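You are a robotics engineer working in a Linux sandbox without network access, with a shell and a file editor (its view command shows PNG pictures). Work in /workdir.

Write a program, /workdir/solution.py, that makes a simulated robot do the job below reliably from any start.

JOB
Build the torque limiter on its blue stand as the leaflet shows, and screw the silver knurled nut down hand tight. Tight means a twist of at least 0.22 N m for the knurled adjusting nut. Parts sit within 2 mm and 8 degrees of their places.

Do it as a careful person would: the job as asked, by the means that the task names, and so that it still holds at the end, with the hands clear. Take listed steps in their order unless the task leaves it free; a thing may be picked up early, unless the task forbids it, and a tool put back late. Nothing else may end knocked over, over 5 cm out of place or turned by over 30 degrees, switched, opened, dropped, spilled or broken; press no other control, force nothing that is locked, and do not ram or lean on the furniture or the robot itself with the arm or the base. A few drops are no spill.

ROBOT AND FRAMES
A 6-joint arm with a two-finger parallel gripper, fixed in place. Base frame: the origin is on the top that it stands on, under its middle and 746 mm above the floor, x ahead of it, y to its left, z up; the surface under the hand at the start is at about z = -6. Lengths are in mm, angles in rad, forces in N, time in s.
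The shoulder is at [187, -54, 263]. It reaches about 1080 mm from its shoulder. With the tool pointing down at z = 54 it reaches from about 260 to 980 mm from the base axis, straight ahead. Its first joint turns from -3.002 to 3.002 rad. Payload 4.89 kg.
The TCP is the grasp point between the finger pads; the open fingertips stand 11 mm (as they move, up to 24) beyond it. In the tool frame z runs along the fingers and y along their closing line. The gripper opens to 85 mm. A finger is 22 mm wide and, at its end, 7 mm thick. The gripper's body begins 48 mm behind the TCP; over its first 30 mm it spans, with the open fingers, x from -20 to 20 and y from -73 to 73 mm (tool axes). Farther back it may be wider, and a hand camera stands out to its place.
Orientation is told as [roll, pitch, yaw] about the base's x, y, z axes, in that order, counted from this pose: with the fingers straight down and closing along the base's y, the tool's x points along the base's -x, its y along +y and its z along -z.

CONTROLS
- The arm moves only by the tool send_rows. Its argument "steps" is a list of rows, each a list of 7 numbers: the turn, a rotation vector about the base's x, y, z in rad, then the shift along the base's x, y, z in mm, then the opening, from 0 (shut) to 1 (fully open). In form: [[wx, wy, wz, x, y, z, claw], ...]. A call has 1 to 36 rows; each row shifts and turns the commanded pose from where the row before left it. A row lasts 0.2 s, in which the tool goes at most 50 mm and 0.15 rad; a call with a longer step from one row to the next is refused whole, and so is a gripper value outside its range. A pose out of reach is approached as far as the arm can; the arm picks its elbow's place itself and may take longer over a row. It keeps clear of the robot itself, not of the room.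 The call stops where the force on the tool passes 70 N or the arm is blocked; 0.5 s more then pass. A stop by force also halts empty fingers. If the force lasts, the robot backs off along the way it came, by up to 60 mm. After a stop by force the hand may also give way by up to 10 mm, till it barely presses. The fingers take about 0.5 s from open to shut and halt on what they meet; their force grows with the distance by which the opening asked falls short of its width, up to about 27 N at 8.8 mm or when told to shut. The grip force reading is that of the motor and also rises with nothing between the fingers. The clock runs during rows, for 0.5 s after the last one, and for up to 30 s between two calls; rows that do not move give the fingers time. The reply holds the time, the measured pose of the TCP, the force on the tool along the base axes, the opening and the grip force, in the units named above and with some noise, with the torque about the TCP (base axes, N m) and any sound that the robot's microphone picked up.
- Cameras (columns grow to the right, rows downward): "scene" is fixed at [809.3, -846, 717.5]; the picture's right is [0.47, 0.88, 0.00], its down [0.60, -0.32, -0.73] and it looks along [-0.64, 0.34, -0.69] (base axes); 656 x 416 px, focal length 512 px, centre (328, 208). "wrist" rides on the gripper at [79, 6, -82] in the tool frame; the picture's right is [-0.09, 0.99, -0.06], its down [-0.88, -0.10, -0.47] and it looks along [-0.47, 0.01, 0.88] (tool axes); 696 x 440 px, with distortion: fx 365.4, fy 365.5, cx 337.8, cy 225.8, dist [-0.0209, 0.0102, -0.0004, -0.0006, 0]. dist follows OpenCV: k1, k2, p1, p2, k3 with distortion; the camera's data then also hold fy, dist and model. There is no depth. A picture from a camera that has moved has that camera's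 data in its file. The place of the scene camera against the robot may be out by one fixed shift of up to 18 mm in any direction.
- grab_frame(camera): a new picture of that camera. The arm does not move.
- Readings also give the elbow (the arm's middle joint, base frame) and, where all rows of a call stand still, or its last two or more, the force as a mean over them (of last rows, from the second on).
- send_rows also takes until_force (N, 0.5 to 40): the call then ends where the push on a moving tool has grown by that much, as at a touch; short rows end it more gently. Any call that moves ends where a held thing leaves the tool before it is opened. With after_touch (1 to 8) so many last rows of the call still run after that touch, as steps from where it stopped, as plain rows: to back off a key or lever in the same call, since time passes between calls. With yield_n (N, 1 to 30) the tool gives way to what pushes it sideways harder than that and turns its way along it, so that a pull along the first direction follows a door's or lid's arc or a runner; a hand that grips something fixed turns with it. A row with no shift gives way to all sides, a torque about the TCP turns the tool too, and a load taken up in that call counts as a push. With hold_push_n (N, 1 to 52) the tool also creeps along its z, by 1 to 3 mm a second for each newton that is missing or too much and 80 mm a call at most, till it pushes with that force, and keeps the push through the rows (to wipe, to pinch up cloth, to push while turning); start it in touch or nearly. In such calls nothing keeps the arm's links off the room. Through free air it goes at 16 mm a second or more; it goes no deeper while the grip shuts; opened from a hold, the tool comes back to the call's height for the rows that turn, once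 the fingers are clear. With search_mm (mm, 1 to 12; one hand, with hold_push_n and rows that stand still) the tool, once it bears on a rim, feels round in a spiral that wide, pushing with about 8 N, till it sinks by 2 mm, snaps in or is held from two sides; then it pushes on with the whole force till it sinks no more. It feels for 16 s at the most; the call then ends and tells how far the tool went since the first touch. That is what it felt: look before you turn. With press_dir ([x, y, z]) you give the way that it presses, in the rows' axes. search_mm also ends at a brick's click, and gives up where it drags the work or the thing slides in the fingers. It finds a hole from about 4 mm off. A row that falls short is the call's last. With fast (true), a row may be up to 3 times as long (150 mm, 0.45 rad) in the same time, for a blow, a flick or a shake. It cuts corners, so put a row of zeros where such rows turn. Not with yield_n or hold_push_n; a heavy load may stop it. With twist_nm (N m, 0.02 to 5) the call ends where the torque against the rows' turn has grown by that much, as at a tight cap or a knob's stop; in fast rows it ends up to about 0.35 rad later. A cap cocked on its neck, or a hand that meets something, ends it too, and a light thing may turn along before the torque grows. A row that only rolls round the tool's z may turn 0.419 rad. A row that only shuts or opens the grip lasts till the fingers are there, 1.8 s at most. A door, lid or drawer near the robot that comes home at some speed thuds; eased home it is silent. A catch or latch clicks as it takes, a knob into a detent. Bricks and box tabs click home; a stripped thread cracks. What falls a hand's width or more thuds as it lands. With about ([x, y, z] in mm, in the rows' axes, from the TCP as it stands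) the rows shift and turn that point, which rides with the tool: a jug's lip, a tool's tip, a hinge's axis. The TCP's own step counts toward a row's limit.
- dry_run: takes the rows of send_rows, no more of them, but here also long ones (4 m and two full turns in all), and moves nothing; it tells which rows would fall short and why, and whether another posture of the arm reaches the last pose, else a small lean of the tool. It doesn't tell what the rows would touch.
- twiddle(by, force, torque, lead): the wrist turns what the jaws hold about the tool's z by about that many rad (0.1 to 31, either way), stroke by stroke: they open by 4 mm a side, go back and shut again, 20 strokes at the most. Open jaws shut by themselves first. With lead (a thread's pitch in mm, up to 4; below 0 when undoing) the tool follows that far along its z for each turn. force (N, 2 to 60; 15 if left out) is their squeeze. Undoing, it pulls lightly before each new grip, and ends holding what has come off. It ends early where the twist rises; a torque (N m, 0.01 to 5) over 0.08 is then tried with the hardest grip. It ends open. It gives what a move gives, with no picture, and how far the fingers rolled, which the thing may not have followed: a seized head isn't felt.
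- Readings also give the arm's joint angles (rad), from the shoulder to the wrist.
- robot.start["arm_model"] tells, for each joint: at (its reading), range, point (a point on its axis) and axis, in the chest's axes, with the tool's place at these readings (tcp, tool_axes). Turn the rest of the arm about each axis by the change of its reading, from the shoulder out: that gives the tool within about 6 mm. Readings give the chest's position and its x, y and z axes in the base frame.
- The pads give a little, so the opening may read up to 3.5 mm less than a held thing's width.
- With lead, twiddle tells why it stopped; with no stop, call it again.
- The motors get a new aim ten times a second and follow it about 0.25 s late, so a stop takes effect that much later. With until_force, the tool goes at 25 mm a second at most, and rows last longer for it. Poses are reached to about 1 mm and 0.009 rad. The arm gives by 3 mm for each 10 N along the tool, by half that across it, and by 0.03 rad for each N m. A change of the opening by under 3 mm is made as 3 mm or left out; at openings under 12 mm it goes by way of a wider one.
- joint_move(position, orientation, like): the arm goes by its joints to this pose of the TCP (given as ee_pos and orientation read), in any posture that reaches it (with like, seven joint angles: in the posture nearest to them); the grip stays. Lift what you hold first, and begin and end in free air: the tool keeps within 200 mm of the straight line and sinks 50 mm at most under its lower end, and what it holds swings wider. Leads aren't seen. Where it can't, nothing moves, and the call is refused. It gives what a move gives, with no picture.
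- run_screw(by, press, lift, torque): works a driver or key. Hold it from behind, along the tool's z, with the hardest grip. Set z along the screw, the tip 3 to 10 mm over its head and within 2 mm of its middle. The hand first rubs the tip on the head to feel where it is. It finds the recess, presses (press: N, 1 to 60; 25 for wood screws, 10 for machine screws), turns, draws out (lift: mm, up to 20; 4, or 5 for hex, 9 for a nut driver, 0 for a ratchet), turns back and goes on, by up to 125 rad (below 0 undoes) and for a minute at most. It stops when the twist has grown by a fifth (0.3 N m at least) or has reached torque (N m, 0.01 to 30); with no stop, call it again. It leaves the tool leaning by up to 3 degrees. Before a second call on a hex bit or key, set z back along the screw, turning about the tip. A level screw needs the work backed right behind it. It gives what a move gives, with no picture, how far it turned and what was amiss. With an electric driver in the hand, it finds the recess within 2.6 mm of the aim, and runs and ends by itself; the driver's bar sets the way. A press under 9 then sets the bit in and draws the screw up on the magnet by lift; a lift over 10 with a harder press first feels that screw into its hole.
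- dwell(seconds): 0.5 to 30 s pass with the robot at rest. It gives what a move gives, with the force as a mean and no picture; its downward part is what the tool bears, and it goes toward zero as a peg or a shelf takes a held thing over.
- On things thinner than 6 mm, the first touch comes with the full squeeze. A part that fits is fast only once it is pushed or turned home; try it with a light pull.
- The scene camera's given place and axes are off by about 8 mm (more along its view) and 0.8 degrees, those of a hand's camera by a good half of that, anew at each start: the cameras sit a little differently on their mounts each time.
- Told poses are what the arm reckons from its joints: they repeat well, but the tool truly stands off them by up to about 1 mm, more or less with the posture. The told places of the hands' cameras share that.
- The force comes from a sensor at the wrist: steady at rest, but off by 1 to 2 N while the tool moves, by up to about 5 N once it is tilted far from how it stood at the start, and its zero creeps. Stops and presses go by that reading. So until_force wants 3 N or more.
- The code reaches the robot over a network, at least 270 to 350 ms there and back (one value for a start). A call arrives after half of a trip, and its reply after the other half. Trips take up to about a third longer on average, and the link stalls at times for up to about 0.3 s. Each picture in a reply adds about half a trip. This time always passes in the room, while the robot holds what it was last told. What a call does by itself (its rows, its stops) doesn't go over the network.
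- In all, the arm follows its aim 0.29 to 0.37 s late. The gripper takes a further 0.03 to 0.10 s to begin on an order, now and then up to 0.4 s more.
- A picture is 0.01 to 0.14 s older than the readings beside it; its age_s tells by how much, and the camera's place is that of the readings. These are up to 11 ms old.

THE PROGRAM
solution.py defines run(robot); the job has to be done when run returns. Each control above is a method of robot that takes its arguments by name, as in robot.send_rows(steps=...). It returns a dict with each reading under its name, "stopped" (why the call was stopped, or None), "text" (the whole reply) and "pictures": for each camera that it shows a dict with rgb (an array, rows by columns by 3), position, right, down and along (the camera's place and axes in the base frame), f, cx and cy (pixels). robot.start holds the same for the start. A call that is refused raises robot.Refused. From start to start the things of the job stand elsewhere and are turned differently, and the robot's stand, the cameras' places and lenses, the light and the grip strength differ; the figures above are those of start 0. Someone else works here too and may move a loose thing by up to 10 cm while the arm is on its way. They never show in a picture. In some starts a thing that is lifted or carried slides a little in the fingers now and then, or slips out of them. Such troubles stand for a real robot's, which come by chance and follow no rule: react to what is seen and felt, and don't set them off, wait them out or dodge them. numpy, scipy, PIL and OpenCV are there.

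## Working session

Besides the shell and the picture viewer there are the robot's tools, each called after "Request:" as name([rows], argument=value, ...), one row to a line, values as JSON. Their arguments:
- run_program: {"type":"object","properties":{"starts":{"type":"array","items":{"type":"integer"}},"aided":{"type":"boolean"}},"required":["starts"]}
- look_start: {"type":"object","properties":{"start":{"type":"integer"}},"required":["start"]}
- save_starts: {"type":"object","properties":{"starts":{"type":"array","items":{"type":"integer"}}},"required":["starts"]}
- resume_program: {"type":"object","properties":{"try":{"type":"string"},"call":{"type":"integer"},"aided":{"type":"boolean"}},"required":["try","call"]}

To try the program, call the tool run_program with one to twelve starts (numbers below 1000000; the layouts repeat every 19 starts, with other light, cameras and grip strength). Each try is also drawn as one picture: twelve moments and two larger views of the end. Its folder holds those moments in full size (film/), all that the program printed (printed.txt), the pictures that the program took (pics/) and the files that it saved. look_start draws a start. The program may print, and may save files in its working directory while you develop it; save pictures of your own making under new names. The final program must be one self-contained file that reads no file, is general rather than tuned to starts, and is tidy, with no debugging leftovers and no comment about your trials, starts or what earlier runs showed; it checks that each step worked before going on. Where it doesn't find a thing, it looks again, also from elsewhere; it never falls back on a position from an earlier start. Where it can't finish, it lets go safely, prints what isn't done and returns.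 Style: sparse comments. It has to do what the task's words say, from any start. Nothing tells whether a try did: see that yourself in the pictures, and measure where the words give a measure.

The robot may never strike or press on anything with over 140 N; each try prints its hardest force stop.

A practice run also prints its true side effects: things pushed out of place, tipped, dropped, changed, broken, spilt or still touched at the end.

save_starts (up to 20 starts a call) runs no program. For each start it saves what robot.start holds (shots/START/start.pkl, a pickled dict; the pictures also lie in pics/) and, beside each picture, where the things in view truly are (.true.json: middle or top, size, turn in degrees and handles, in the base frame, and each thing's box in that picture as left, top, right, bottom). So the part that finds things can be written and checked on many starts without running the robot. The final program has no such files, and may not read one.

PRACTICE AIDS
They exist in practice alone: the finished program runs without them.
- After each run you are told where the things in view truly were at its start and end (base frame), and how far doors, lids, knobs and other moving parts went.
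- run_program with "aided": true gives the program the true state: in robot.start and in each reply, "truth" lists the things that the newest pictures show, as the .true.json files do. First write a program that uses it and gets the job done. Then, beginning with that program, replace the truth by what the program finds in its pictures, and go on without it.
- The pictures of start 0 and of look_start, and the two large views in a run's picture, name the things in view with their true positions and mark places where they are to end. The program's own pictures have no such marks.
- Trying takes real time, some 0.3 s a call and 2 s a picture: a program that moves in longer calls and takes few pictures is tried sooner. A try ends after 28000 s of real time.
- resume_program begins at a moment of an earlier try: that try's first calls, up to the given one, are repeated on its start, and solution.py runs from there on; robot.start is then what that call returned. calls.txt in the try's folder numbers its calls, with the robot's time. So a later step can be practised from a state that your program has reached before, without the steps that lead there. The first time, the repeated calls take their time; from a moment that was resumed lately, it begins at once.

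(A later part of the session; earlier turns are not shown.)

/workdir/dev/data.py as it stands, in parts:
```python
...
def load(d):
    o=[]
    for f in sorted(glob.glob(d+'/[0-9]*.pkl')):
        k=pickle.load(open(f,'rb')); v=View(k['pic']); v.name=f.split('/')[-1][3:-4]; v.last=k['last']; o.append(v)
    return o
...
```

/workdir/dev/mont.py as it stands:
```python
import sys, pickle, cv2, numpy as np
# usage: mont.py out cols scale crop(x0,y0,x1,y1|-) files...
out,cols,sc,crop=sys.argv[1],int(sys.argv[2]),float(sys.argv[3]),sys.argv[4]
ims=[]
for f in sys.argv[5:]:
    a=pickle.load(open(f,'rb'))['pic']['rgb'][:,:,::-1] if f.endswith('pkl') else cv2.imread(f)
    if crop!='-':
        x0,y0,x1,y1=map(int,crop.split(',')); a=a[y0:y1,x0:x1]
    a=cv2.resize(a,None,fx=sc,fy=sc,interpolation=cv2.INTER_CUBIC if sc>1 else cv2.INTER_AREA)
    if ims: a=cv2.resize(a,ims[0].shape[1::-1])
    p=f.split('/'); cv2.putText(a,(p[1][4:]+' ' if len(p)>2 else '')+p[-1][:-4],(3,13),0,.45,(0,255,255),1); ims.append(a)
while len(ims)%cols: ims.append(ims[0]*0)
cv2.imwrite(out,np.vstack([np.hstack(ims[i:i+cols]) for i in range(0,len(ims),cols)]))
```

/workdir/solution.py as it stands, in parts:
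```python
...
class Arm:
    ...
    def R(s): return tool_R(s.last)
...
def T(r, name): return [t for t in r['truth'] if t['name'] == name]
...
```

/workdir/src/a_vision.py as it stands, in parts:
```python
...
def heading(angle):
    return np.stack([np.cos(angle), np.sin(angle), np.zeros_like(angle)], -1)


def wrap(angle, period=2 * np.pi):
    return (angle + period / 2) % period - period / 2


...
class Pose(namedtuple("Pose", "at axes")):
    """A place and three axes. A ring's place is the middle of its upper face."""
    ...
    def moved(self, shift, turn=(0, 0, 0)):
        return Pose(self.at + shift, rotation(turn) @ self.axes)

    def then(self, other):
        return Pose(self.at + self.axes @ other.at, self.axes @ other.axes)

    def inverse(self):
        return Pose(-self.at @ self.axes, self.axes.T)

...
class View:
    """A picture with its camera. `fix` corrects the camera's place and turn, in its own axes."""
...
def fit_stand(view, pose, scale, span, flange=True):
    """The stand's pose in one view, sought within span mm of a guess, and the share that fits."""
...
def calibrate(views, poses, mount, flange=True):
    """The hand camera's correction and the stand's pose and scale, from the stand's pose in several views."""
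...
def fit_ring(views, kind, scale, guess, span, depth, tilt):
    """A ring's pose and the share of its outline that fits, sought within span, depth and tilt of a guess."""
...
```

Request:
run_program(starts=[17])

```text
start 17: the program ran to its end; ended at 269 s after 161 calls; force stops 0; side effects: none; picture: runs/006_start17/film.png
truly, at the start (base frame, mm): limiter stand middle [909.0, 52.0, 32.0], turned -142.0 degrees; friction lining middle [714.0, -95.0, 20.0], turned 178.0 degrees; bronze centre bush middle [630.0, -102.0, 21.0], turned 8.0 degrees; plate sprocket middle [706.0, -10.0, 21.0], turned -170.0 degrees; friction lining middle [698.0, 71.0, 20.0], turned -173.0 degrees; pressure plate middle [623.0, -18.0, 21.0], turned -132.0 degrees; knurled adjusting nut middle [708.0, -173.0, 3.0], turned -111.0 degrees; parts board middle [664.0, -14.0, 8.0], turned 5.0 degrees
truly, at the end (base frame, mm): limiter stand middle [909.0, 52.0, 32.0], turned -142.0 degrees; friction lining middle [714.0, -95.0, 20.0], turned 178.0 degrees; bronze centre bush middle [630.0, -102.0, 21.0], turned 8.0 degrees; plate sprocket middle [706.0, -10.0, 21.0], turned -170.0 degrees; pressure plate middle [623.0, -18.0, 21.0], turned -132.0 degrees; knurled adjusting nut middle [708.0, -173.0, 3.0], turned -111.0 degrees; coupling stand middle [1096.0, 78.0, 45.0], turned 14.0 degrees; parts board middle [664.0, -14.0, 8.0], turned 5.0 degrees; limiter leaflet middle [702.0, 276.0, 126.0], turned 13.0 degrees; upper coupling hub middle [1249.0, 116.0, 27.0], turned 14.0 degrees; new spider middle [1271.0, 30.0, 17.0], turned 14.0 degrees; parts board middle [1306.0, 84.0, 6.0], turned 14.0 degrees
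```

```bash
cd /workdir && python3 - <<'E'
import pickle,glob,numpy as np
np.set_printoptions(precision=2,suppress=True,linewidth=220)
o=pickle.load(open(sorted(glob.glob('runs/*/servo.pk'))[-1],'rb'))
for k,v in o.items():
    v=np.array(v); print(k,'mean',v[:,:3].mean(0),'sd',v[:,:3].std(0),v[:,3:6].std(0)*1e3); 
    if k!='creep': print('   y',v[:,1].round(1),'x',v[:,0].round(1))
v=np.array(o['creep']); print((v[:,1]+v[:,-2]).round(1)); print(v[:,-2].round(1))
E
```

```text
fast mean [ 0.39  0.51 -1.48] sd [0.57 0.38 0.75] [0.   0.94 0.  ]
   y [-0.3  0.6  0.6  0.8  1.2  0.4  0.9  0.7  0.1  0.6  0.2  0.4] x [-0.2 -0.5 -0.1 -0.  -0.   1.   0.7  0.3  1.2  1.4  0.5  0.5]
zero mean [ 0.43  0.65 -1.47] sd [0.58 0.4  0.82] [0.   0.87 0.  ]
   y [-0.   0.9  0.8  0.9  1.3  0.2  1.   0.4  0.1  0.7  1.1  0.5] x [-0.2 -0.6  0.1  0.1 -0.   1.1  0.7  0.5  1.3  1.4  0.4  0.5]
down1 mean [ 0.56  0.66 -1.22] sd [0.54 0.42 0.73] [0.   0.99 0.  ]
   y [ 0.3  0.7  1.   1.   1.  -0.1  1.3  0.7 -0.   0.5  1.1  0.5] x [-0.2  0.7  0.1 -0.1  0.2  1.2  0.6  0.7  1.3  1.6  0.2  0.5]
down2 mean [ 0.59  0.66 -1.36] sd [0.5  0.41 0.89] [0.   0.87 0.  ]
   y [ 0.2  0.7  0.8  1.1  1.1 -0.1  1.3  0.5  0.1  0.8  0.9  0.6] x [ 0.2  0.6  0.1 -0.3  0.2  1.3  0.7  1.   1.2  1.4  0.4  0.4]
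down3 mean [ 0.53  0.77 -1.32] sd [0.55 0.51 0.79] [0.   0.75 0.  ]
   y [ 0.2  0.9  1.1  1.3  1.3 -0.1  1.4  0.5 -0.   0.9  1.2  0.6] x [-0.   0.3  0.  -0.3  0.1  1.1  0.7  0.8  1.4  1.5  0.4  0.4]
slow mean [ 0.61  0.47 -1.5 ] sd [0.58 0.31 0.63] [0.   0.99 0.  ]
   y [ 0.7  0.6  0.7  0.4  0.1  0.6  0.3  0.7  0.2  0.6  1.  -0.2] x [-0.3  0.4 -0.2  0.2  0.8  0.1  1.2  1.3  1.6  1.   0.8  0.5]
dither mean [ 0.44  0.57 -1.56] sd [0.51 0.33 0.69] [0.   0.94 0.  ]
   y [-0.1  0.5  0.3  1.   0.6  0.9  1.   0.2  0.6  0.9  0.7  0.3] x [-0.6  0.3 -0.3  0.2  0.4  0.5  1.   0.9  1.3  0.7  0.6  0.4]
creep mean [ 0.54  0.23 -2.  ] sd [0.09 0.3  0.13] [0.   0.31 0.  ]
[0.7 0.7 1.7 1.7 1.7 2.7 2.7 2.7 3.6 3.5 3.5 4.8 4.7 4.7 4.7 5.8 5.8 5.8 6.7 6.7 6.7 6.7 7.6 7.6 7.6 7.6 7.6 7.6 6.6 6.7 6.7 5.6 5.6 5.6 5.6 4.6 4.6 4.6 3.8 3.8]
[0.7 1.  1.3 1.6 1.9 2.2 2.5 2.8 3.1 3.4 3.7 4.  4.3 4.6 4.9 5.2 5.5 5.8 6.1 6.4 6.7 7.  7.3 7.6 7.9 7.6 7.3 7.  6.7 6.4 6.1 5.8 5.5 5.2 4.9 4.6 4.3 4.  3.7 3.4]
```

```bash
cd /workdir && python3 - <<'E'
import pickle,glob,numpy as np
np.set_printoptions(precision=3,suppress=True,linewidth=220)
o=pickle.load(open(sorted(glob.glob('runs/*/servo.pk'))[-1],'rb'))
for i in (1,4,5,8):
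  for k in ('fast','zero','down1','down2','down3','slow','dither'):
    v=o[k][i]; print(i,k.ljust(6),v[-3:].round(2),(v[:3]+v[-3:]).round(1),v[:3].round(1),(v[3:6]*1e3),v[[6,7,9,10,11,12]])
print([round(o['down2'][i][2],1) for i in range(12)])
v=np.array(o['creep']); print(v[:16,6]); print(v[:16,3:6].T*1e3)
E
```

```text
1 fast   [902.14  -2.8  151.38] [901.6  -2.2 151.2] [-0.5  0.6 -0.2] [0. 2. 0.] [-0.162  0.983  0.859  1.841  1.571 -0.162]
1 zero   [902.14  -2.8  151.38] [901.5  -1.9 151.2] [-0.6  0.9 -0.2] [0. 0. 0.] [-0.162  0.983  0.86   1.843  1.571 -0.162]
1 down1  [902.14  -2.8  148.58] [902.8  -2.1 148.3] [ 0.7  0.7 -0.3] [0. 0. 0.] [-0.162  0.988  0.857  1.845  1.571 -0.162]
1 down2  [902.14  -2.8  145.78] [902.7  -2.1 145.5] [ 0.6  0.7 -0.3] [0. 2. 0.] [-0.162  0.99   0.86   1.85   1.571 -0.162]
1 down3  [902.14  -2.8  142.98] [902.4  -1.9 142.4] [ 0.3  0.9 -0.6] [0. 2. 0.] [-0.162  0.993  0.864  1.855  1.571 -0.162]
1 slow   [902.14  -2.8  151.38] [902.5  -2.2 150.3] [ 0.4  0.6 -1.1] [0. 0. 0.] [-0.162  0.986  0.857  1.841  1.571 -0.162]
1 dither [902.14  -2.8  151.38] [902.4  -2.3 150.7] [ 0.3  0.5 -0.7] [0. 0. 0.] [-0.162  0.986  0.857  1.841  1.571 -0.162]
4 fast   [897.5    2.   151.72] [897.5   3.2 150.3] [-0.   1.2 -1.4] [0. 2. 0.] [-0.157  0.972  0.883  1.854  1.571 -0.157]
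4 zero   [897.5    2.   151.72] [897.5   3.3 150.4] [-0.   1.3 -1.3] [0. 0. 0.] [-0.157  0.97   0.885  1.855  1.571 -0.157]
4 down1  [897.5    2.   148.92] [897.7   3.  148.3] [ 0.2  1.  -0.6] [0. 2. 0.] [-0.157  0.972  0.887  1.859  1.571 -0.157]
4 down2  [897.5    2.   146.12] [897.7   3.1 144.9] [ 0.2  1.1 -1.2] [0. 0. 0.] [-0.157  0.976  0.89   1.866  1.571 -0.155]
4 down3  [897.5    2.   143.32] [897.6   3.3 142. ] [ 0.1  1.3 -1.3] [0. 0. 0.] [-0.157  0.979  0.892  1.871  1.571 -0.155]
4 slow   [897.5    2.   151.72] [898.3   2.1 150.4] [ 0.8  0.1 -1.3] [0. 2. 0.] [-0.157  0.974  0.881  1.854  1.571 -0.157]
4 dither [897.5    2.   151.72] [897.9   2.6 150.5] [ 0.4  0.6 -1.2] [0. 2. 0.] [-0.157  0.972  0.883  1.854  1.571 -0.157]
5 fast   [899.43  -1.81 147.54] [900.4  -1.4 146.4] [ 1.   0.4 -1.1] [0. 2. 0.] [-0.162  0.983  0.873  1.855  1.571 -0.161]
5 zero   [899.43  -1.81 147.54] [900.5  -1.6 146.4] [ 1.1  0.2 -1.1] [0. 0. 0.] [-0.162  0.984  0.873  1.855  1.571 -0.162]
5 down1  [899.43  -1.81 144.74] [900.6  -1.9 143.5] [ 1.2 -0.1 -1.2] [0. 0. 0.] [-0.162  0.986  0.874  1.861  1.571 -0.162]
5 down2  [899.43  -1.81 141.94] [900.7  -1.9 140.5] [ 1.3 -0.1 -1.4] [0. 0. 0.] [-0.162  0.99   0.876  1.866  1.571 -0.162]
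5 down3  [899.43  -1.81 139.14] [900.5  -1.9 138.3] [ 1.1 -0.1 -0.8] [0. 0. 0.] [-0.162  0.99   0.88   1.869  1.571 -0.162]
5 slow   [899.43  -1.81 147.54] [899.5  -1.2 146. ] [ 0.1  0.6 -1.5] [0. 0. 0.] [-0.161  0.981  0.878  1.859  1.571 -0.161]
5 dither [899.43  -1.81 147.54] [899.9  -0.9 146. ] [ 0.5  0.9 -1.5] [0. 2. 0.] [-0.162  0.983  0.876  1.857  1.571 -0.161]
8 fast   [897.89   2.84 152.34] [899.1   2.9 149.9] [ 1.2  0.1 -2.4] [0. 0. 0.] [-0.157  0.976  0.878  1.854  1.571 -0.157]
8 zero   [897.89   2.84 152.34] [899.2   2.9 149.9] [ 1.3  0.1 -2.4] [0. 2. 0.] [-0.157  0.976  0.876  1.852  1.571 -0.157]
8 down1  [897.89   2.84 149.54] [899.2   2.8 147.6] [ 1.3 -0.  -1.9] [0. 0. 0.] [-0.157  0.979  0.878  1.855  1.571 -0.155]
8 down2  [897.89   2.84 146.74] [899.1   2.9 144.3] [ 1.2  0.1 -2.4] [0. 0. 0.] [-0.157  0.981  0.881  1.862  1.571 -0.155]
8 down3  [897.89   2.84 143.94] [899.3   2.8 141.7] [ 1.4 -0.  -2.2] [0. 0. 0.] [-0.157  0.984  0.883  1.866  1.571 -0.155]
8 slow   [897.89   2.84 152.34] [899.5   3.  150.6] [ 1.6  0.2 -1.7] [0. 0. 0.] [-0.157  0.976  0.874  1.85   1.571 -0.155]
8 dither [897.89   2.84 152.34] [899.2   3.4 149.9] [ 1.3  0.6 -2.4] [0. 2. 0.] [-0.157  0.976  0.876  1.852  1.571 -0.155]
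[np.float64(-0.1), np.float64(-0.3), np.float64(-0.2), np.float64(-0.1), np.float64(-1.2), np.float64(-1.4), np.float64(-2.0), np.float64(-2.1), np.float64(-2.4), np.float64(-2.3), np.float64(-1.9), np.float64(-2.2)]
[-0.159 -0.159 -0.157 -0.157 -0.157 -0.157 -0.157 -0.157 -0.155 -0.155 -0.155 -0.154 -0.154 -0.154 -0.154 -0.154]
[[0. 0. 0. 0. 0. 0. 0. 0. 0. 0. 0. 0. 0. 0. 0. 0.]
 [0. 0. 0. 0. 0. 0. 0. 0. 0. 0. 0. 0. 0. 0. 0. 0.]
 [0. 0. 0. 0. 0. 0. 0. 0. 0. 0. 0. 0. 0. 0. 0. 0.]]
```

```bash
cd /workdir && cat > src/b_hand.py <<'E'


# ---------------------------------------------------------------- the hand

class Trouble(Exception):
    """A step can't be done."""


def tip_length(opening):
    """How far the fingertips stand beyond the TCP."""
    return np.interp(opening, [0, 15, 31, 44.5, 52.3, 60.5, 70.6, 85], [24, 24.2, 23.5, 21.9, 20.6, 18.9, 16.3, 11])


def bearing(point):
    """The hand's yaw that keeps its camera on the robot's side of this point."""
    return np.arctan2(point[1], point[0] - 60)


def in_reach(pose):
    x, y, z = pose.at + 242 * pose.normal - [60, 0, 263]
    out = np.sqrt(max(x * x + y * y - 127 ** 2, 0)) - 100
    return out > 90 and np.hypot(out, z) < 812


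class Hand:
    """The gripper. In its pose z points away from the fingers, they close along y, the camera is at -x."""

    def __init__(self, robot):
        self.robot = robot
        self.reading = robot.start
        self.aim = self.pose
        self.opening = 85.0
        self.fix = np.zeros(6)
        self.mount = self.pose.inverse().then(View(robot.start["pictures"]["wrist"]).told)

    @property
    def pose(self):
        axes = Rotation.from_euler("xyz", self.reading["orientation"]).as_matrix()
        return Pose(np.array(self.reading["ee_pos"], float), axes)

    def look(self, camera="wrist"):
        picture = self.robot.grab_frame(camera=camera)["pictures"][camera]
        return View(picture, self.fix if camera == "wrist" else np.zeros(6))

    def send(self, steps, **limits):
        rows = [[*map(float, step), float(np.clip(self.opening / 85, 0, 1))] for step in steps]
        for i in range(0, len(rows), 36):
            self.reading = self.robot.send_rows(steps=rows[i:i + 36], **limits)
            if self.reading["stopped"]:
                break
        return self.reading["stopped"]

    def move(self, goal, step=35.0, rest=0, **limits):
        """Goes straight to a pose, at step mm a row, without winding up the wrist. Tells why it stopped short."""
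        start = self.aim
        yaw, end_yaw = (bearing(p.at) + wrap(p.yaw - bearing(p.at)) for p in (start, goal))
        shift = goal.at - start.at
        turn = abs(end_yaw - yaw) + np.linalg.norm(goal.lean - start.lean)
        count = int(max(np.linalg.norm(shift) / step, turn / 0.14)) + 1

        def between(k):
            return Pose.of(start.at + k * shift, yaw + k * (end_yaw - yaw), start.lean + k * (goal.lean - start.lean))

        path = [between(k) for k in np.linspace(0, 1, count + 1)]
        steps = [np.r_[Rotation.from_matrix(b.axes @ a.axes.T).as_rotvec(), b.at - a.at] for a, b in zip(path, path[1:])]
        stopped = self.send(steps + [np.zeros(6)] * rest, **limits)
        if stopped:
            self.aim = between(np.clip((self.pose.at - start.at) @ shift / max(shift @ shift, 1e-6), 0, 1))
        else:
            self.aim = goal
        miss = self.pose.at - self.aim.at
        twist = Rotation.from_matrix(self.pose.axes @ self.aim.axes.T).as_rotvec()
        if np.linalg.norm(miss) > 4 or np.linalg.norm(twist) > 0.04:
            self.aim = self.pose
        elif not limits:
            self.aim = self.aim.moved(0.3 * miss, 0.3 * twist)
        return stopped

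    def grip(self, opening):
        self.opening = opening
        self.send([np.zeros(6)] * 3)
        return self.reading["opening"]
E
cat > dev/exp1.py <<'E'

import pickle
LOG=open('log.txt','w')
def log(*a): print(*a,file=LOG,flush=True)
np.set_printoptions(precision=2,suppress=True,linewidth=200)
def run(robot):
    h=Hand(robot); n=[0]
    def snap(name, **extra):
        pic=robot.grab_frame(camera='wrist')['pictures']['wrist']
        pickle.dump(dict(pic=pic,last={k:v for k,v in h.reading.items() if k not in('pictures',)},fix=h.fix,**{k:(tuple(v) if isinstance(v,Pose) else v) for k,v in extra.items()}),open(f'{n[0]:02d}_{name}.pkl','wb')); n[0]+=1
        return View(pic,h.fix)
    def st(tag): r=h.reading; log('  ',tag,r['t'],r['ee_pos'],r['orientation'],r['ft_force'],r['wrist_torque'],r['opening'],r['grasp_force'],(r['stopped'] or '')[:60],[l for l in r['text'].split('\n') if 'sound' in l or 'heard' in l])
    tr=robot.start['truth']; S=[t for t in tr if t['name']=='limiter stand'][0]
    g=Pose.of([*S['centre'][:2],-4],np.radians(S['yaw'])); b=bearing(g.at)
    h.move(Pose.of(h.aim.at,bearing(h.aim.at)))
    V=[]
    for dy,z,ah in ((0,220,-20),(1.9,120,35),(0,120,15),(-1.9,120,35)):
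        h.move(Pose.of([*(g.at+ah*heading(b+dy))[:2],z],b+dy),rest=1); V.append(snap('hub'))
    fix,stand,sc,sh=calibrate(V,[fit_stand(v,g,1,14)[0] for v in V],h.mount)
    top=stand.at+SHAFT_TOP*sc*UP
    h.opening=0; h.move(Pose.of(top+42*UP,b),rest=1); h.move(Pose.of(top+12*UP,b),step=.8,until_force=4); st('touch')
    dz=h.pose.at[2]-24-top[2]; h.fix=fix+np.r_[h.mount.axes.T@(dz*UP),0,0,0]; stand=stand.moved(dz*UP); top=top+dz*UP
    log('stand',stand.at,S['centre'],S['foot_top_z'],'sc',sc,sh,'dz',dz)
    safe=top[2]+45
    h.move(h.aim.moved(20*UP))
    names={'lining':'friction lining','bush':'bronze centre bush','sprocket':'plate sprocket','plate':'pressure plate','nut':'knurled adjusting nut'}
    tr=list(tr); seats=[50,54,54,60,64,79]
    for kind,seat in zip(ORDER+('nut',),seats):
        t=[t for t in tr if t['name']==names[kind]][0]; tr.remove(t); R=RINGS[kind]
        z=stand.at[2]+(PEG_SEAT+R.height)*sc if kind!='nut' else t['foot_top_z'][1]
        p=Pose.of([*t['centre'][:2],z]); yaw=bearing(p.at); w=2*R.outer*sc
        h.opening=min(85,w+16); h.move(Pose.of([*p.at[:2],safe],yaw)); h.move(Pose.of(p.at+45*UP,yaw),rest=1)
        p,sh=fit_ring([snap(kind,ring=p,sc=sc)],kind,sc,p,3,0,0); log(kind,p.at,t['centre'],sh,np.degrees(p.yaw),t['yaw'])
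        if kind=='sprocket': yaw+=wrap(p.yaw-yaw,2*np.pi/TEETH)
        depth=min(R.height*sc-.6,11)
        G=Pose.of(p.at+(tip_length(w)-depth)*UP,yaw)
        h.move(G.moved((depth+4)*UP)); h.move(G,step=2,until_force=5); st('at'); h.grip(0); st('shut')
        held=h.pose.inverse().then(p); held=Pose(held.at*[1,0,1],held.axes)
        h.move(h.aim.moved(12*UP),step=3); st('lift'); h.move(Pose.of([*p.at[:2],safe],yaw))
        y2=b if kind!='plate' else b+wrap(stand.yaw-held.yaw-b,np.pi)
        hover=Pose.of(top+(R.height*sc+4)*UP,y2+held.yaw)
        h.move(Pose.of([*(top+25*heading(y2))[:2],safe],y2),rest=1); v0=snap('side'+kind,held=held,sc=sc,stand=stand)
        h.move(hover.then(held.inverse()).moved(8*UP));h.move(hover.then(held.inverse()),rest=1); v=snap('held'+kind,held=held,sc=sc,stand=stand)
        q,sh=fit_ring([v],kind,sc,h.pose.then(held),2,1,0.05); m=h.pose.inverse().then(q)
        log('  held',held.at,np.degrees(held.yaw),'seen',m.at,np.degrees(m.lean),np.degrees(m.yaw),sh)
        for k in range(4):
            goal=hover.moved(-.5*k*UP).then(held.inverse()); e=goal.at-h.pose.at; log('   err',e)
            if np.hypot(*e[:2])<.35: break
            h.move(h.aim.moved(e*.8),until_force=20)
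        end=h.aim.moved((stand.at[2]+(seat+R.height)*sc-3-h.pose.then(held).at[2])*UP)
        if kind=='nut': end=end.moved(-6*UP)
        h.move(end,step=.9,until_force=5); st('down'); log('   above seat',h.pose.then(held).at-stand.at-(seat+R.height)*sc*UP)
        if kind=='nut': snap('nuton'); break
        h.grip(min(85,w+16)); st('open'); h.move(Pose.of([*h.aim.at[:2],safe-10],h.aim.yaw),rest=1); snap('done'+kind,sc=sc,stand=stand)
        log('   truth',[ (x['centre'],x['tilt'],x['yaw']) for x in h.reading['truth'] if x['name']==names[kind]])
    for i in range(3):
        h.reading=robot.twiddle(by=8,force=20,torque=.35,lead=1.5); log(h.reading['text']); snap('tw')
        log([ (x['centre'],x['tilt'],x['yaw']) for x in robot.dwell(seconds=.5)['truth'] if x['name']==names['nut']])
E
cat src/*.py dev/exp1.py > solution.py
```

```text
(no output)
```

Request:
run_program(starts=[0,17], aided=true)

```text
start 0: the program ran to its end; ended at 296 s after 129 calls; force stops 0; side effects: none; picture: runs/007_start0/film.png
truly, at the start (base frame, mm): limiter stand middle [174.0, -526.0, 34.0], turned -176.0 degrees; friction lining middle [406.0, -602.0, 20.0], turned -40.0 degrees; bronze centre bush middle [471.0, -666.0, 21.0], turned -32.0 degrees; plate sprocket middle [343.0, -666.0, 21.0], turned -45.0 degrees; friction lining middle [406.0, -730.0, 20.0], turned 155.0 degrees; pressure plate middle [279.0, -733.0, 21.0], turned -32.0 degrees; knurled adjusting nut middle [110.0, -666.0, 2.0], turned 91.0 degrees; coupling stand middle [24.0, -415.0, 43.0], turned 138.0 degrees; upper coupling hub middle [-92.0, -307.0, 24.0], turned 138.0 degrees; coupling leaflet middle [-284.0, -528.0, 128.0], turned 139.0 degrees; new spider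 middle [-34.0, -243.0, 14.0], turned 138.0 degrees; scrap tray middle [-208.0, -366.0, 7.0], turned 138.0 degrees; parts board middle [-97.0, -244.0, 4.0], turned 138.0 degrees; cracked spider middle [-101.0, -172.0, 14.0], turned 138.0 degrees; limiter leaflet middle [82.0, -859.0, 128.0], turned 137.0 degrees
truly, at the end (base frame, mm): limiter stand middle [174.0, -526.0, 34.0], turned -176.0 degrees; friction lining middle [469.0, -576.0, -4.0], turned -60.0 degrees; bronze centre bush middle [174.0, -526.0, 47.0], turned -43.0 degrees; plate sprocket middle [174.0, -526.0, 47.0], turned -58.0 degrees; friction lining middle [403.0, -737.0, 20.0], turned 164.0 degrees; pressure plate middle [221.0, -598.0, 7.0], turned 116.0 degrees; knurled adjusting nut middle [174.0, -526.0, 72.0], turned 128.0 degrees; coupling stand middle [24.0, -415.0, 43.0], turned 138.0 degrees; parts board middle [371.0, -703.0, 7.0], turned 133.0 degrees; limiter leaflet middle [82.0, -859.0, 128.0], turned 137.0 degrees; upper coupling hub middle [-92.0, -307.0, 24.0], turned 138.0 degrees; new spider middle [-34.0, -243.0, 14.0], turned 138.0 degrees; parts board middle [-97.0, -244.0, 4.0], turned 138.0 degrees; scrap tray middle [-208.0, -366.0, 7.0], turned 138.0 degrees

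start 17: the program ran to its end; ended at 341 s after 141 calls; force stops 0; side effects: none; picture: runs/007_start17/film.png
truly, at the start (base frame, mm): limiter stand middle [909.0, 52.0, 32.0], turned -142.0 degrees; friction lining middle [714.0, -95.0, 20.0], turned 178.0 degrees; bronze centre bush middle [630.0, -102.0, 21.0], turned 8.0 degrees; plate sprocket middle [706.0, -10.0, 21.0], turned -170.0 degrees; friction lining middle [698.0, 71.0, 20.0], turned -173.0 degrees; pressure plate middle [623.0, -18.0, 21.0], turned -132.0 degrees; knurled adjusting nut middle [708.0, -173.0, 3.0], turned -111.0 degrees; parts board middle [664.0, -14.0, 8.0], turned 5.0 degrees
truly, at the end (base frame, mm): limiter stand middle [908.0, 52.0, 32.0], turned -142.0 degrees; plate sprocket middle [908.0, 52.0, 48.0], turned -156.0 degrees; friction lining middle [909.0, 51.0, 53.0], turned -176.0 degrees; pressure plate middle [908.0, 52.0, 58.0], turned -142.0 degrees; knurled adjusting nut middle [908.0, 52.0, 68.0], turned 97.0 degrees; coupling stand middle [1096.0, 78.0, 45.0], turned 14.0 degrees; parts board middle [637.0, -16.0, 8.0], turned 6.0 degrees; limiter leaflet middle [702.0, 276.0, 126.0], turned 13.0 degrees; coupling leaflet middle [1147.0, 388.0, 126.0], turned 14.0 degrees; parts board middle [1306.0, 84.0, 6.0], turned 14.0 degrees
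```

```bash
cd /workdir && cat runs/007_start0/log.txt | grep -v "^chest\|^elbow\|^joint" | cut -c1-220
```

```text
   touch 31.1 [174.3, -526.1, 97.0] [0.002, -0.004, -1.36] [-0.1, -0.3, 0.5] [0.03, -0.02, 0.0] 0.0 19.1 stopped in row 29: the force on the tool changed by as much  []
stand [ 173.73 -525.71   -6.03] [174.0, -526.0, 34.0] [-6.0, 74.0] sc 1.0004082005059074 0.9929701230228472 dz -3.826944424326186
lining [ 405.9  -600.59   21.97] [406.0, -602.0, 20.0] 0.8680555555555556 2.797613381245544 -40.0
   at 39.9 [405.6, -601.0, 40.9] [0.0, -0.004, -1.051] [-0.2, 0.0, -0.1] [-0.01, -0.02, 0.01] 59.3 0.1  []
   shut 41.8 [406.1, -601.3, 44.7] [-0.001, -0.002, -1.051] [0.4, 1.3, 8.9] [0.03, 0.0, 0.03] 15.2 26.8  []
   lift 43.8 [405.6, -601.0, 52.3] [-0.003, 0.0, -1.051] [0.2, -0.1, -0.6] [0.03, 0.05, 0.0] 14.8 26.8  []
  held [ -0.76   0.   -22.73] 63.0155350881956 seen [  1.86   0.85 -22.43] [ 1.24  1.84 -0.  ] 63.01805482143565 0.1527777777777778
   err [0.1  0.4  0.14]
   err [ 0.1   0.3  -0.36]
   down 55.9 [173.6, -526.9, 97.1] [0.0, -0.002, -1.354] [-0.1, 0.0, 0.6] [-0.03, 0.0, 0.0] 0.0 21.4 stopped in row 11: the force on the tool changed by as much  []
   above seat [-0.28 -0.5  26.38]
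   open 57.9 [173.8, -526.8, 97.1] [-0.004, 0.002, -1.359] [0.1, 0.0, -0.3] [0.0, 0.0, 0.0] 60.5 0.1  []
   truth [([470.0, -575.0, 2.0], 18, -60.0), ([406.0, -730.0, 20.0], 0, 155.0)]
bush [ 470.69 -665.11   24.12] [471.0, -666.0, 21.0] 0.7916666666666666 -2.2717641134596116 -32.0
   at 68.2 [470.8, -665.2, 42.5] [0.002, -0.004, -1.021] [-0.6, 0.2, 0.1] [-0.03, -0.07, 0.03] 47.2 0.0  []
   shut 70.1 [470.9, -665.1, 42.5] [0.002, -0.004, -1.021] [-0.3, -0.5, 0.1] [0.06, -0.04, 0.02] 31.2 26.4  []
   lift 72.1 [470.6, -665.4, 54.8] [0.002, -0.004, -1.021] [-0.2, 0.2, -0.3] [-0.04, 0.0, -0.01] 31.2 26.4  []
  held [ -0.18  -0.   -18.38] 56.226997529937265 seen [  0.02   0.2  -19.89] [-0.29 -0.49  0.  ] 56.932634119956006 0.7013888888888888
   err [ 0.11  0.18 -0.32]
   down 82.7 [173.8, -525.8, 96.1] [0.002, -0.009, -1.358] [0.3, 0.1, 0.4] [-0.01, 0.01, 0.01] 31.2 27.2 stopped in row 9: the force on the tool changed by as much a []
   above seat [ 0.11 -0.07 24.03]
   open 84.5 [173.8, -525.9, 96.1] [0.007, -0.004, -1.358] [-0.2, 0.2, 0.2] [-0.04, -0.02, 0.01] 47.2 0.1  []
   truth [([174.0, -526.0, 47.0], 0, -43.0)]
sprocket [ 343.3  -664.71   24.52] [343.0, -666.0, 21.0] 0.8564814814814815 -5.215566317443262 -45.0
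   at 94.3 [343.4, -664.7, 38.0] [0.004, -0.003, -1.138] [-0.3, 0.1, 0.6] [-0.02, -0.04, 0.0] 75.3 0.1  []
   shut 96.5 [343.4, -664.8, 38.2] [0.0, 0.002, -1.138] [0.2, 0.2, -0.1] [-0.03, 0.05, 0.01] 58.9 26.7  []
   lift 98.5 [343.2, -664.9, 50.0] [0.0, 0.0, -1.138] [0.1, 0.0, -0.9] [0.0, 0.01, -0.02] 58.9 26.6  []
  held [ -0.1   -0.   -13.68] 59.98703076573769 seen [ -0.44   0.65 -13.91] [ 0.24 -0.33  0.  ] 60.07293664872079 0.7685185185185185
   err [0.55 0.07 0.08]
   err [ 0.55  0.07 -0.52]
   err [-1.05 -0.23 -0.52]
   err [ 0.35 -0.03 -0.92]
   down 119.0 [174.1, -525.9, 64.5] [0.002, 0.002, -1.354] [-0.3, 0.7, 0.5] [-0.05, -0.01, -0.01] 58.9 26.9  []
   above seat [ 0.37 -0.06 -3.17]
   open 120.8 [174.0, -526.0, 63.6] [0.002, 0.002, -1.363] [-0.4, 0.1, -0.1] [0.0, -0.04, -0.01] 75.3 0.1  []
   truth [([174.0, -527.0, 47.0], 0, -58.0)]
lining [ 405.4  -729.24   21.94] [406.0, -730.0, 20.0] 0.7152777777777778 2.877909217583774 155.0
   at 131.0 [405.7, -729.2, 40.7] [-0.002, -0.002, -1.126] [-0.1, 0.3, -0.2] [-0.04, -0.02, 0.0] 60.1 0.1  []
   shut 133.0 [406.7, -729.7, 44.9] [-0.002, -0.005, -1.126] [1.7, 1.0, 7.1] [0.04, -0.04, 0.0] 14.0 27.0  []
   lift 134.5 [405.6, -728.7, 49.1] [-0.002, -0.004, -1.126] [-0.5, 0.4, -0.1] [-0.07, -0.05, -0.02] 0.0 16.0 stopped in row 4: the held thing left the tool; the commande []
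  held [ -1.09  -0.   -22.96] 67.3932437668901 seen [ -3.57  -1.3  -23.14] [ 0.34  0.64 -0.  ] 67.4151323246897 0.25
   err [0.08 0.15 0.06]
   down 145.8 [173.8, -526.4, 96.9] [-0.004, -0.004, -1.359] [-0.7, -0.5, 0.3] [0.05, -0.09, 0.01] 0.0 17.2 stopped in row 12: the force on the tool changed by as much  []
   above seat [-0.23  0.26 15.95]
   open 147.8 [173.7, -526.3, 96.9] [-0.004, -0.004, -1.359] [-0.2, 0.0, -0.4] [0.0, -0.02, 0.01] 60.1 0.0  []
   truth [([469.0, -576.0, -4.0], 0, -60.0), ([395.0, -739.0, 20.0], 0, 164.0)]
plate [ 275.71 -729.86   23.95] [279.0, -733.0, 21.0] 0.1875 33.19521586861707 -32.0
   at 157.5 [274.9, -730.1, 40.8] [-0.002, -0.004, -1.28] [-0.7, 0.2, 0.8] [-0.09, -0.02, 0.01] 60.1 0.9  []
   shut 159.5 [275.2, -730.0, 40.4] [0.003, -0.002, -1.279] [0.0, 0.1, 0.4] [0.0, -0.02, 0.0] 44.5 26.4  []
   lift 161.5 [275.2, -729.9, 52.4] [0.003, 0.0, -1.279] [0.2, 0.4, -1.6] [-0.07, 0.02, -0.01] 44.5 27.3  []
  held [ -0.02   0.   -16.45] 106.47634598552918 seen [ -0.4    1.44 -16.22] [-1.55  2.29  0.  ] 54.22391076718238 0.25
   err [-0.12 -0.18  0.15]
   down 171.4 [173.9, -525.6, 96.9] [0.0, -0.002, -1.77] [-0.2, 0.1, 0.3] [-0.03, -0.05, -0.01] 0.0 21.3 stopped in row 7: the force on the tool changed by as much a []
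   above seat [ 0.17  0.09 16.45]
   open 173.4 [173.8, -525.5, 96.8] [0.0, -0.002, -1.77] [-0.4, 0.1, 0.0] [-0.02, -0.06, -0.02] 60.5 0.0  []
   truth [([221.0, -598.0, 7.0], 151, 116.0)]
nut [ 110.21 -665.41    9.92] [110.0, -666.0, 2.0] 1.0 4.729543799999728 91.0
   at 183.4 [110.6, -665.6, 21.5] [-0.001, 0.002, -1.501] [-0.4, -0.2, -0.2] [0.01, -0.06, 0.01] 57.7 0.0  []
   shut 185.2 [110.7, -665.5, 21.5] [-0.001, 0.002, -1.501] [-0.1, 0.0, -0.1] [0.01, -0.03, 0.01] 42.1 26.8  []
   lift 187.2 [110.8, -665.4, 33.0] [-0.001, 0.002, -1.501] [-0.4, 0.1, -1.8] [0.0, -0.05, -0.01] 42.1 27.2  []
  held [ -0.11  -0.   -11.58] 90.73045155245978 seen [ -0.07   0.12 -12.86] [-0.24 -0.35  0.  ] 89.62669239861346 0.9722222222222222
   err [ 0.27 -0.23 -0.31]
   err [ 0.27 -0.23 -0.81]
   err [-0.73  0.57  0.09]
   err [ 0.17 -0.03 -1.01]
   down 200.9 [173.7, -525.5, 97.7] [0.002, 0.001, -1.36] [0.0, 0.1, -0.3] [0.05, -0.02, -0.02] 41.7 26.0 stopped in row 9: the force on the tool changed by as much a []
   above seat [-0.03  0.33 -2.89]
t: 233.2
ee_pos: [173.7, -525.8, 95.4]
orientation: [-0.005, -0.003, -3.075]
ft_force: [-0.4, 0.1, -0.4]
mean force: [-0.6, 0.25, -0.49]
wrist_torque: [-0.01, -0.07, 0.01]
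opening: 63.2
grasp_force: 0.0
fingers rolled: 7.994
strokes: 4
[([174.0, -526.0, 75.0], 0, -3.0)]
t: 275.4
ee_pos: [174.0, -526.3, 93.0]
orientation: [-0.016, 0.005, -1.644]
ft_force: [-0.3, 0.0, -0.3]
mean force: [-0.4, 0.16, -0.47]
wrist_torque: [0.0, -0.05, 0.01]
opening: 63.2
grasp_force: 0.0
fingers rolled: 7.994
strokes: 4
[([174.0, -526.0, 73.0], 0, -102.0)]
t: 294.5
ee_pos: [173.9, -525.7, 92.6]
orientation: [-0.011, -0.014, 3.11]
ft_force: [-0.2, -0.3, -0.6]
mean force: [-0.18, -0.06, -0.57]
wrist_torque: [0.06, -0.03, 0.0]
opening: 63.2
grasp_force: 0.1
fingers rolled: 1.815
strokes: 3
stopped: the twist at the wrist rose to the torque asked for
[([174.0, -526.0, 72.0], 0, 128.0)]
```

```bash
cd /workdir && cat runs/007_start17/log.txt | grep -v "^chest\|^elbow\|^joint\|err\|^ft\|^mean\|^grasp\|^t:\| open " | cut -c1-170; python3 dev/mont.py dev/m.png 4 1.3 150,130,520,440 runs/007_start0/*held{lining,bush,sprocket,nut}.pkl runs/007_start17/*held*.pkl runs/007_start17/*doneplate.pkl
```

```text
   touch 29.9 [908.3, 52.3, 92.3] [0.0, 0.004, 0.061] [-0.1, -0.1, 0.7] [0.02, 0.04, 0.0] 0.0 28.7 stopped in row 26: the force on the tool changed by as much  []
stand [908.4   51.57  -5.46] [909.0, 52.0, 32.0] [-4.0, 69.0] sc 0.9336236234779149 0.9632107023411371 dz 1.2498002961357884
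lining [713.18 -95.11  20.79] [714.0, -95.0, 20.0] 0.8958333333333334 -0.014166397334153069 178.0
   at 38.3 [713.6, -95.0, 39.7] [0.002, -0.002, -0.145] [0.2, -0.1, 0.0] [0.02, 0.03, 0.0] 56.9 0.1  []
   shut 40.7 [713.6, -95.1, 39.9] [-0.003, -0.002, -0.145] [0.4, 0.6, 1.0] [-0.06, 0.06, -0.01] 41.0 35.4  []
   lift 42.6 [713.3, -95.4, 51.4] [-0.003, -0.002, -0.145] [0.1, -0.3, -0.5] [0.05, 0.01, -0.01] 41.0 34.9  []
  held [ -0.45  -0.   -19.11] 8.293893354356499 seen [  0.47  -0.32 -19.2 ] [-1.6  -1.41  0.  ] 8.07191115142986 0.8402777777777778
   down 59.8 [908.9, 51.4, 64.1] [-0.004, 0.002, 0.064] [-1.8, 0.0, 7.0] [0.11, 0.03, 0.04] 41.0 35.8  []
   above seat [ 0.02 -0.28  0.03]
   truth [([909.0, 52.0, 44.0], 0, -170.0), ([698.0, 71.0, 20.0], 0, -173.0)]
bush [ 629.46 -101.81   22.4 ] [630.0, -102.0, 21.0] 0.9166666666666666 -0.0027126928978420265 8.0
   at 72.3 [629.9, -101.9, 41.4] [-0.005, 0.0, -0.18] [0.0, -0.1, 0.8] [0.02, 0.01, 0.0] 44.9 0.1  []
   shut 74.0 [629.9, -102.0, 41.6] [-0.005, 0.0, -0.173] [0.3, 0.1, 0.5] [-0.01, 0.03, 0.01] 28.9 35.8  []
   lift 76.0 [629.8, -101.9, 52.8] [-0.005, -0.002, -0.173] [0.2, 0.0, -0.2] [0.0, 0.02, -0.02] 28.9 35.5  []
  held [ -0.47   0.   -19.19] 9.909457076944271 seen [  0.24  -0.34 -19.34] [ 0.23 -0.64  0.  ] 9.909344352334777 0.8541666666666666
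   down 96.1 [908.6, 51.8, 69.0] [-0.005, 0.0, 0.057] [-0.6, 0.0, 0.9] [0.0, -0.08, 0.0] 28.9 36.4 stopped in row 32: the force on the tool changed by as much  []
   above seat [-0.26  0.11 -0.48]
   truth [([909.0, 52.0, 48.0], 0, 21.0)]
sprocket [705.39 -10.12  23.07] [706.0, -10.0, 21.0] 0.8796296296296297 -10.630838515515647 -170.0
   at 107.5 [705.9, -10.7, 37.9] [0.004, 0.003, -0.187] [-0.1, -0.2, 0.5] [0.03, -0.01, -0.01] 71.8 0.1  []
   shut 109.2 [705.8, -10.7, 38.0] [0.004, 0.003, -0.187] [-0.1, 0.0, 0.9] [0.0, -0.02, 0.0] 54.2 36.4  []
   lift 111.2 [705.6, -10.4, 49.5] [0.004, 0.003, -0.187] [0.1, -0.2, -0.9] [0.04, 0.02, -0.01] 54.2 35.9  []
  held [ -0.46   0.   -14.93] 0.08381627455892206 seen [ -0.77  -0.5  -13.81] [-0.57  0.04  0.  ] 0.3800530365075483 0.8935185185185185
   down 130.4 [908.6, 51.7, 65.9] [0.002, 0.004, 0.063] [-0.2, -0.5, 1.0] [0.04, 0.0, 0.01] 54.2 35.6 stopped in row 32: the force on the tool changed by as much  []
   above seat [-0.32  0.13  0.41]
   truth [([909.0, 52.0, 49.0], 0, -156.0)]
lining [696.69  70.22  21.05] [698.0, 71.0, 20.0] 0.9444444444444444 2.643336228546096 -173.0
   at 141.7 [696.3, 69.9, 39.3] [0.003, -0.004, 0.106] [-0.2, 0.0, 0.4] [0.0, -0.02, -0.01] 57.3 0.0  []
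   shut 143.4 [696.4, 69.9, 39.5] [0.003, -0.004, 0.106] [0.0, 0.0, 0.3] [0.01, -0.01, 0.01] 41.0 36.0  []
   lift 145.3 [696.4, 69.9, 51.9] [0.003, -0.004, 0.106] [-0.2, -0.1, -0.5] [0.02, -0.03, 0.0] 41.0 35.4  []
  held [  0.25   0.   -18.45] -3.430359917201224 seen [  1.39  -0.1  -19.53] [-1.05 -1.04  0.  ] -5.044330776801463 0.8402777777777778
   down 163.7 [908.3, 51.2, 72.9] [0.0, -0.005, 0.063] [-0.4, -0.1, 1.1] [0.0, -0.03, 0.01] 41.0 35.8 stopped in row 27: the force on the tool changed by as much  []
   above seat [ 0.24 -0.35  0.16]
   truth [([909.0, 52.0, 44.0], 0, -170.0), ([910.0, 51.0, 53.0], 0, -175.0)]
plate [622.05 -18.64  22.82] [623.0, -18.0, 21.0] 0.8888888888888888 43.944869683462464 -132.0
   at 175.2 [622.0, -18.4, 40.1] [0.006, 0.004, -0.028] [-0.1, 0.0, 0.4] [0.0, -0.01, 0.0] 56.9 0.0  []
   shut 176.9 [622.1, -18.4, 40.5] [-0.002, 0.002, -0.028] [-1.1, 0.4, 3.2] [0.05, 0.0, -0.02] 41.0 36.0  []
   lift 178.9 [621.8, -18.3, 51.6] [-0.002, 0.002, -0.03] [0.0, -0.5, -2.6] [0.06, 0.01, -0.04] 41.0 35.9  []
  held [ -0.01  -0.   -17.68] 45.54903687735193 seen [  0.5   -0.33 -18.21] [-2.83 -0.4   0.  ] 87.98648408979604 0.4444444444444444
   down 195.6 [908.0, 51.5, 77.3] [-0.002, 0.0, -0.129] [0.8, 0.0, 1.6] [0.0, -0.08, 0.01] 41.0 35.4 stopped in row 22: the force on the tool changed by as much  []
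   above seat [-0.41 -0.1  -0.27]
   truth [([909.0, 51.0, 58.0], 0, -142.0)]
nut [ 707.81 -172.76    9.88] [708.0, -173.0, 3.0] 1.0 0.08753828858945517 -111.0
   at 207.9 [707.7, -172.2, 20.9] [-0.004, -0.002, -0.264] [-0.2, -0.2, 0.6] [0.03, -0.02, -0.02] 54.2 0.1  []
   shut 209.6 [707.7, -172.2, 21.0] [-0.004, -0.002, -0.264] [0.1, 0.1, 0.7] [0.0, 0.01, 0.0] 38.2 35.6  []
   lift 211.5 [708.2, -172.6, 33.7] [-0.004, -0.002, -0.264] [-0.3, 0.0, -0.6] [0.0, -0.04, -0.01] 38.2 35.4  []
  held [  0.23  -0.   -11.12] 15.213853357901083 seen [  0.46  -0.27 -10.87] [ 0.21 -0.24  0.  ] 15.213190858872258 0.9027777777777778
   down 229.1 [908.4, 51.8, 90.5] [-0.007, 0.002, 0.063] [-0.3, -0.5, 0.7] [0.04, -0.02, -0.01] 38.2 35.4 stopped in row 11: the force on the tool changed by as much  []
   above seat [ 0.21  0.17 -3.86]
ee_pos: [908.9, 51.7, 88.6]
orientation: [-0.007, -0.002, -1.649]
wrist_torque: [0.0, -0.04, -0.01]
opening: 57.7
fingers rolled: 7.994
strokes: 4
[([909.0, 52.0, 71.0], 0, 170.0)]
ee_pos: [908.2, 52.2, 87.6]
orientation: [-0.009, 0.007, -0.229]
wrist_torque: [0.04, 0.03, -0.01]
opening: 57.7
fingers rolled: 7.994
strokes: 4
[([909.0, 52.0, 69.0], 0, 70.0)]
ee_pos: [908.6, 52.3, 86.5]
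orientation: [-0.007, 0.018, 0.232]
wrist_torque: [0.0, -0.03, 0.0]
opening: 57.7
fingers rolled: 5.603
strokes: 5
stopped: the twist at the wrist rose to the torque asked for
[([908.0, 52.0, 68.0], 0, 97.0)]
```

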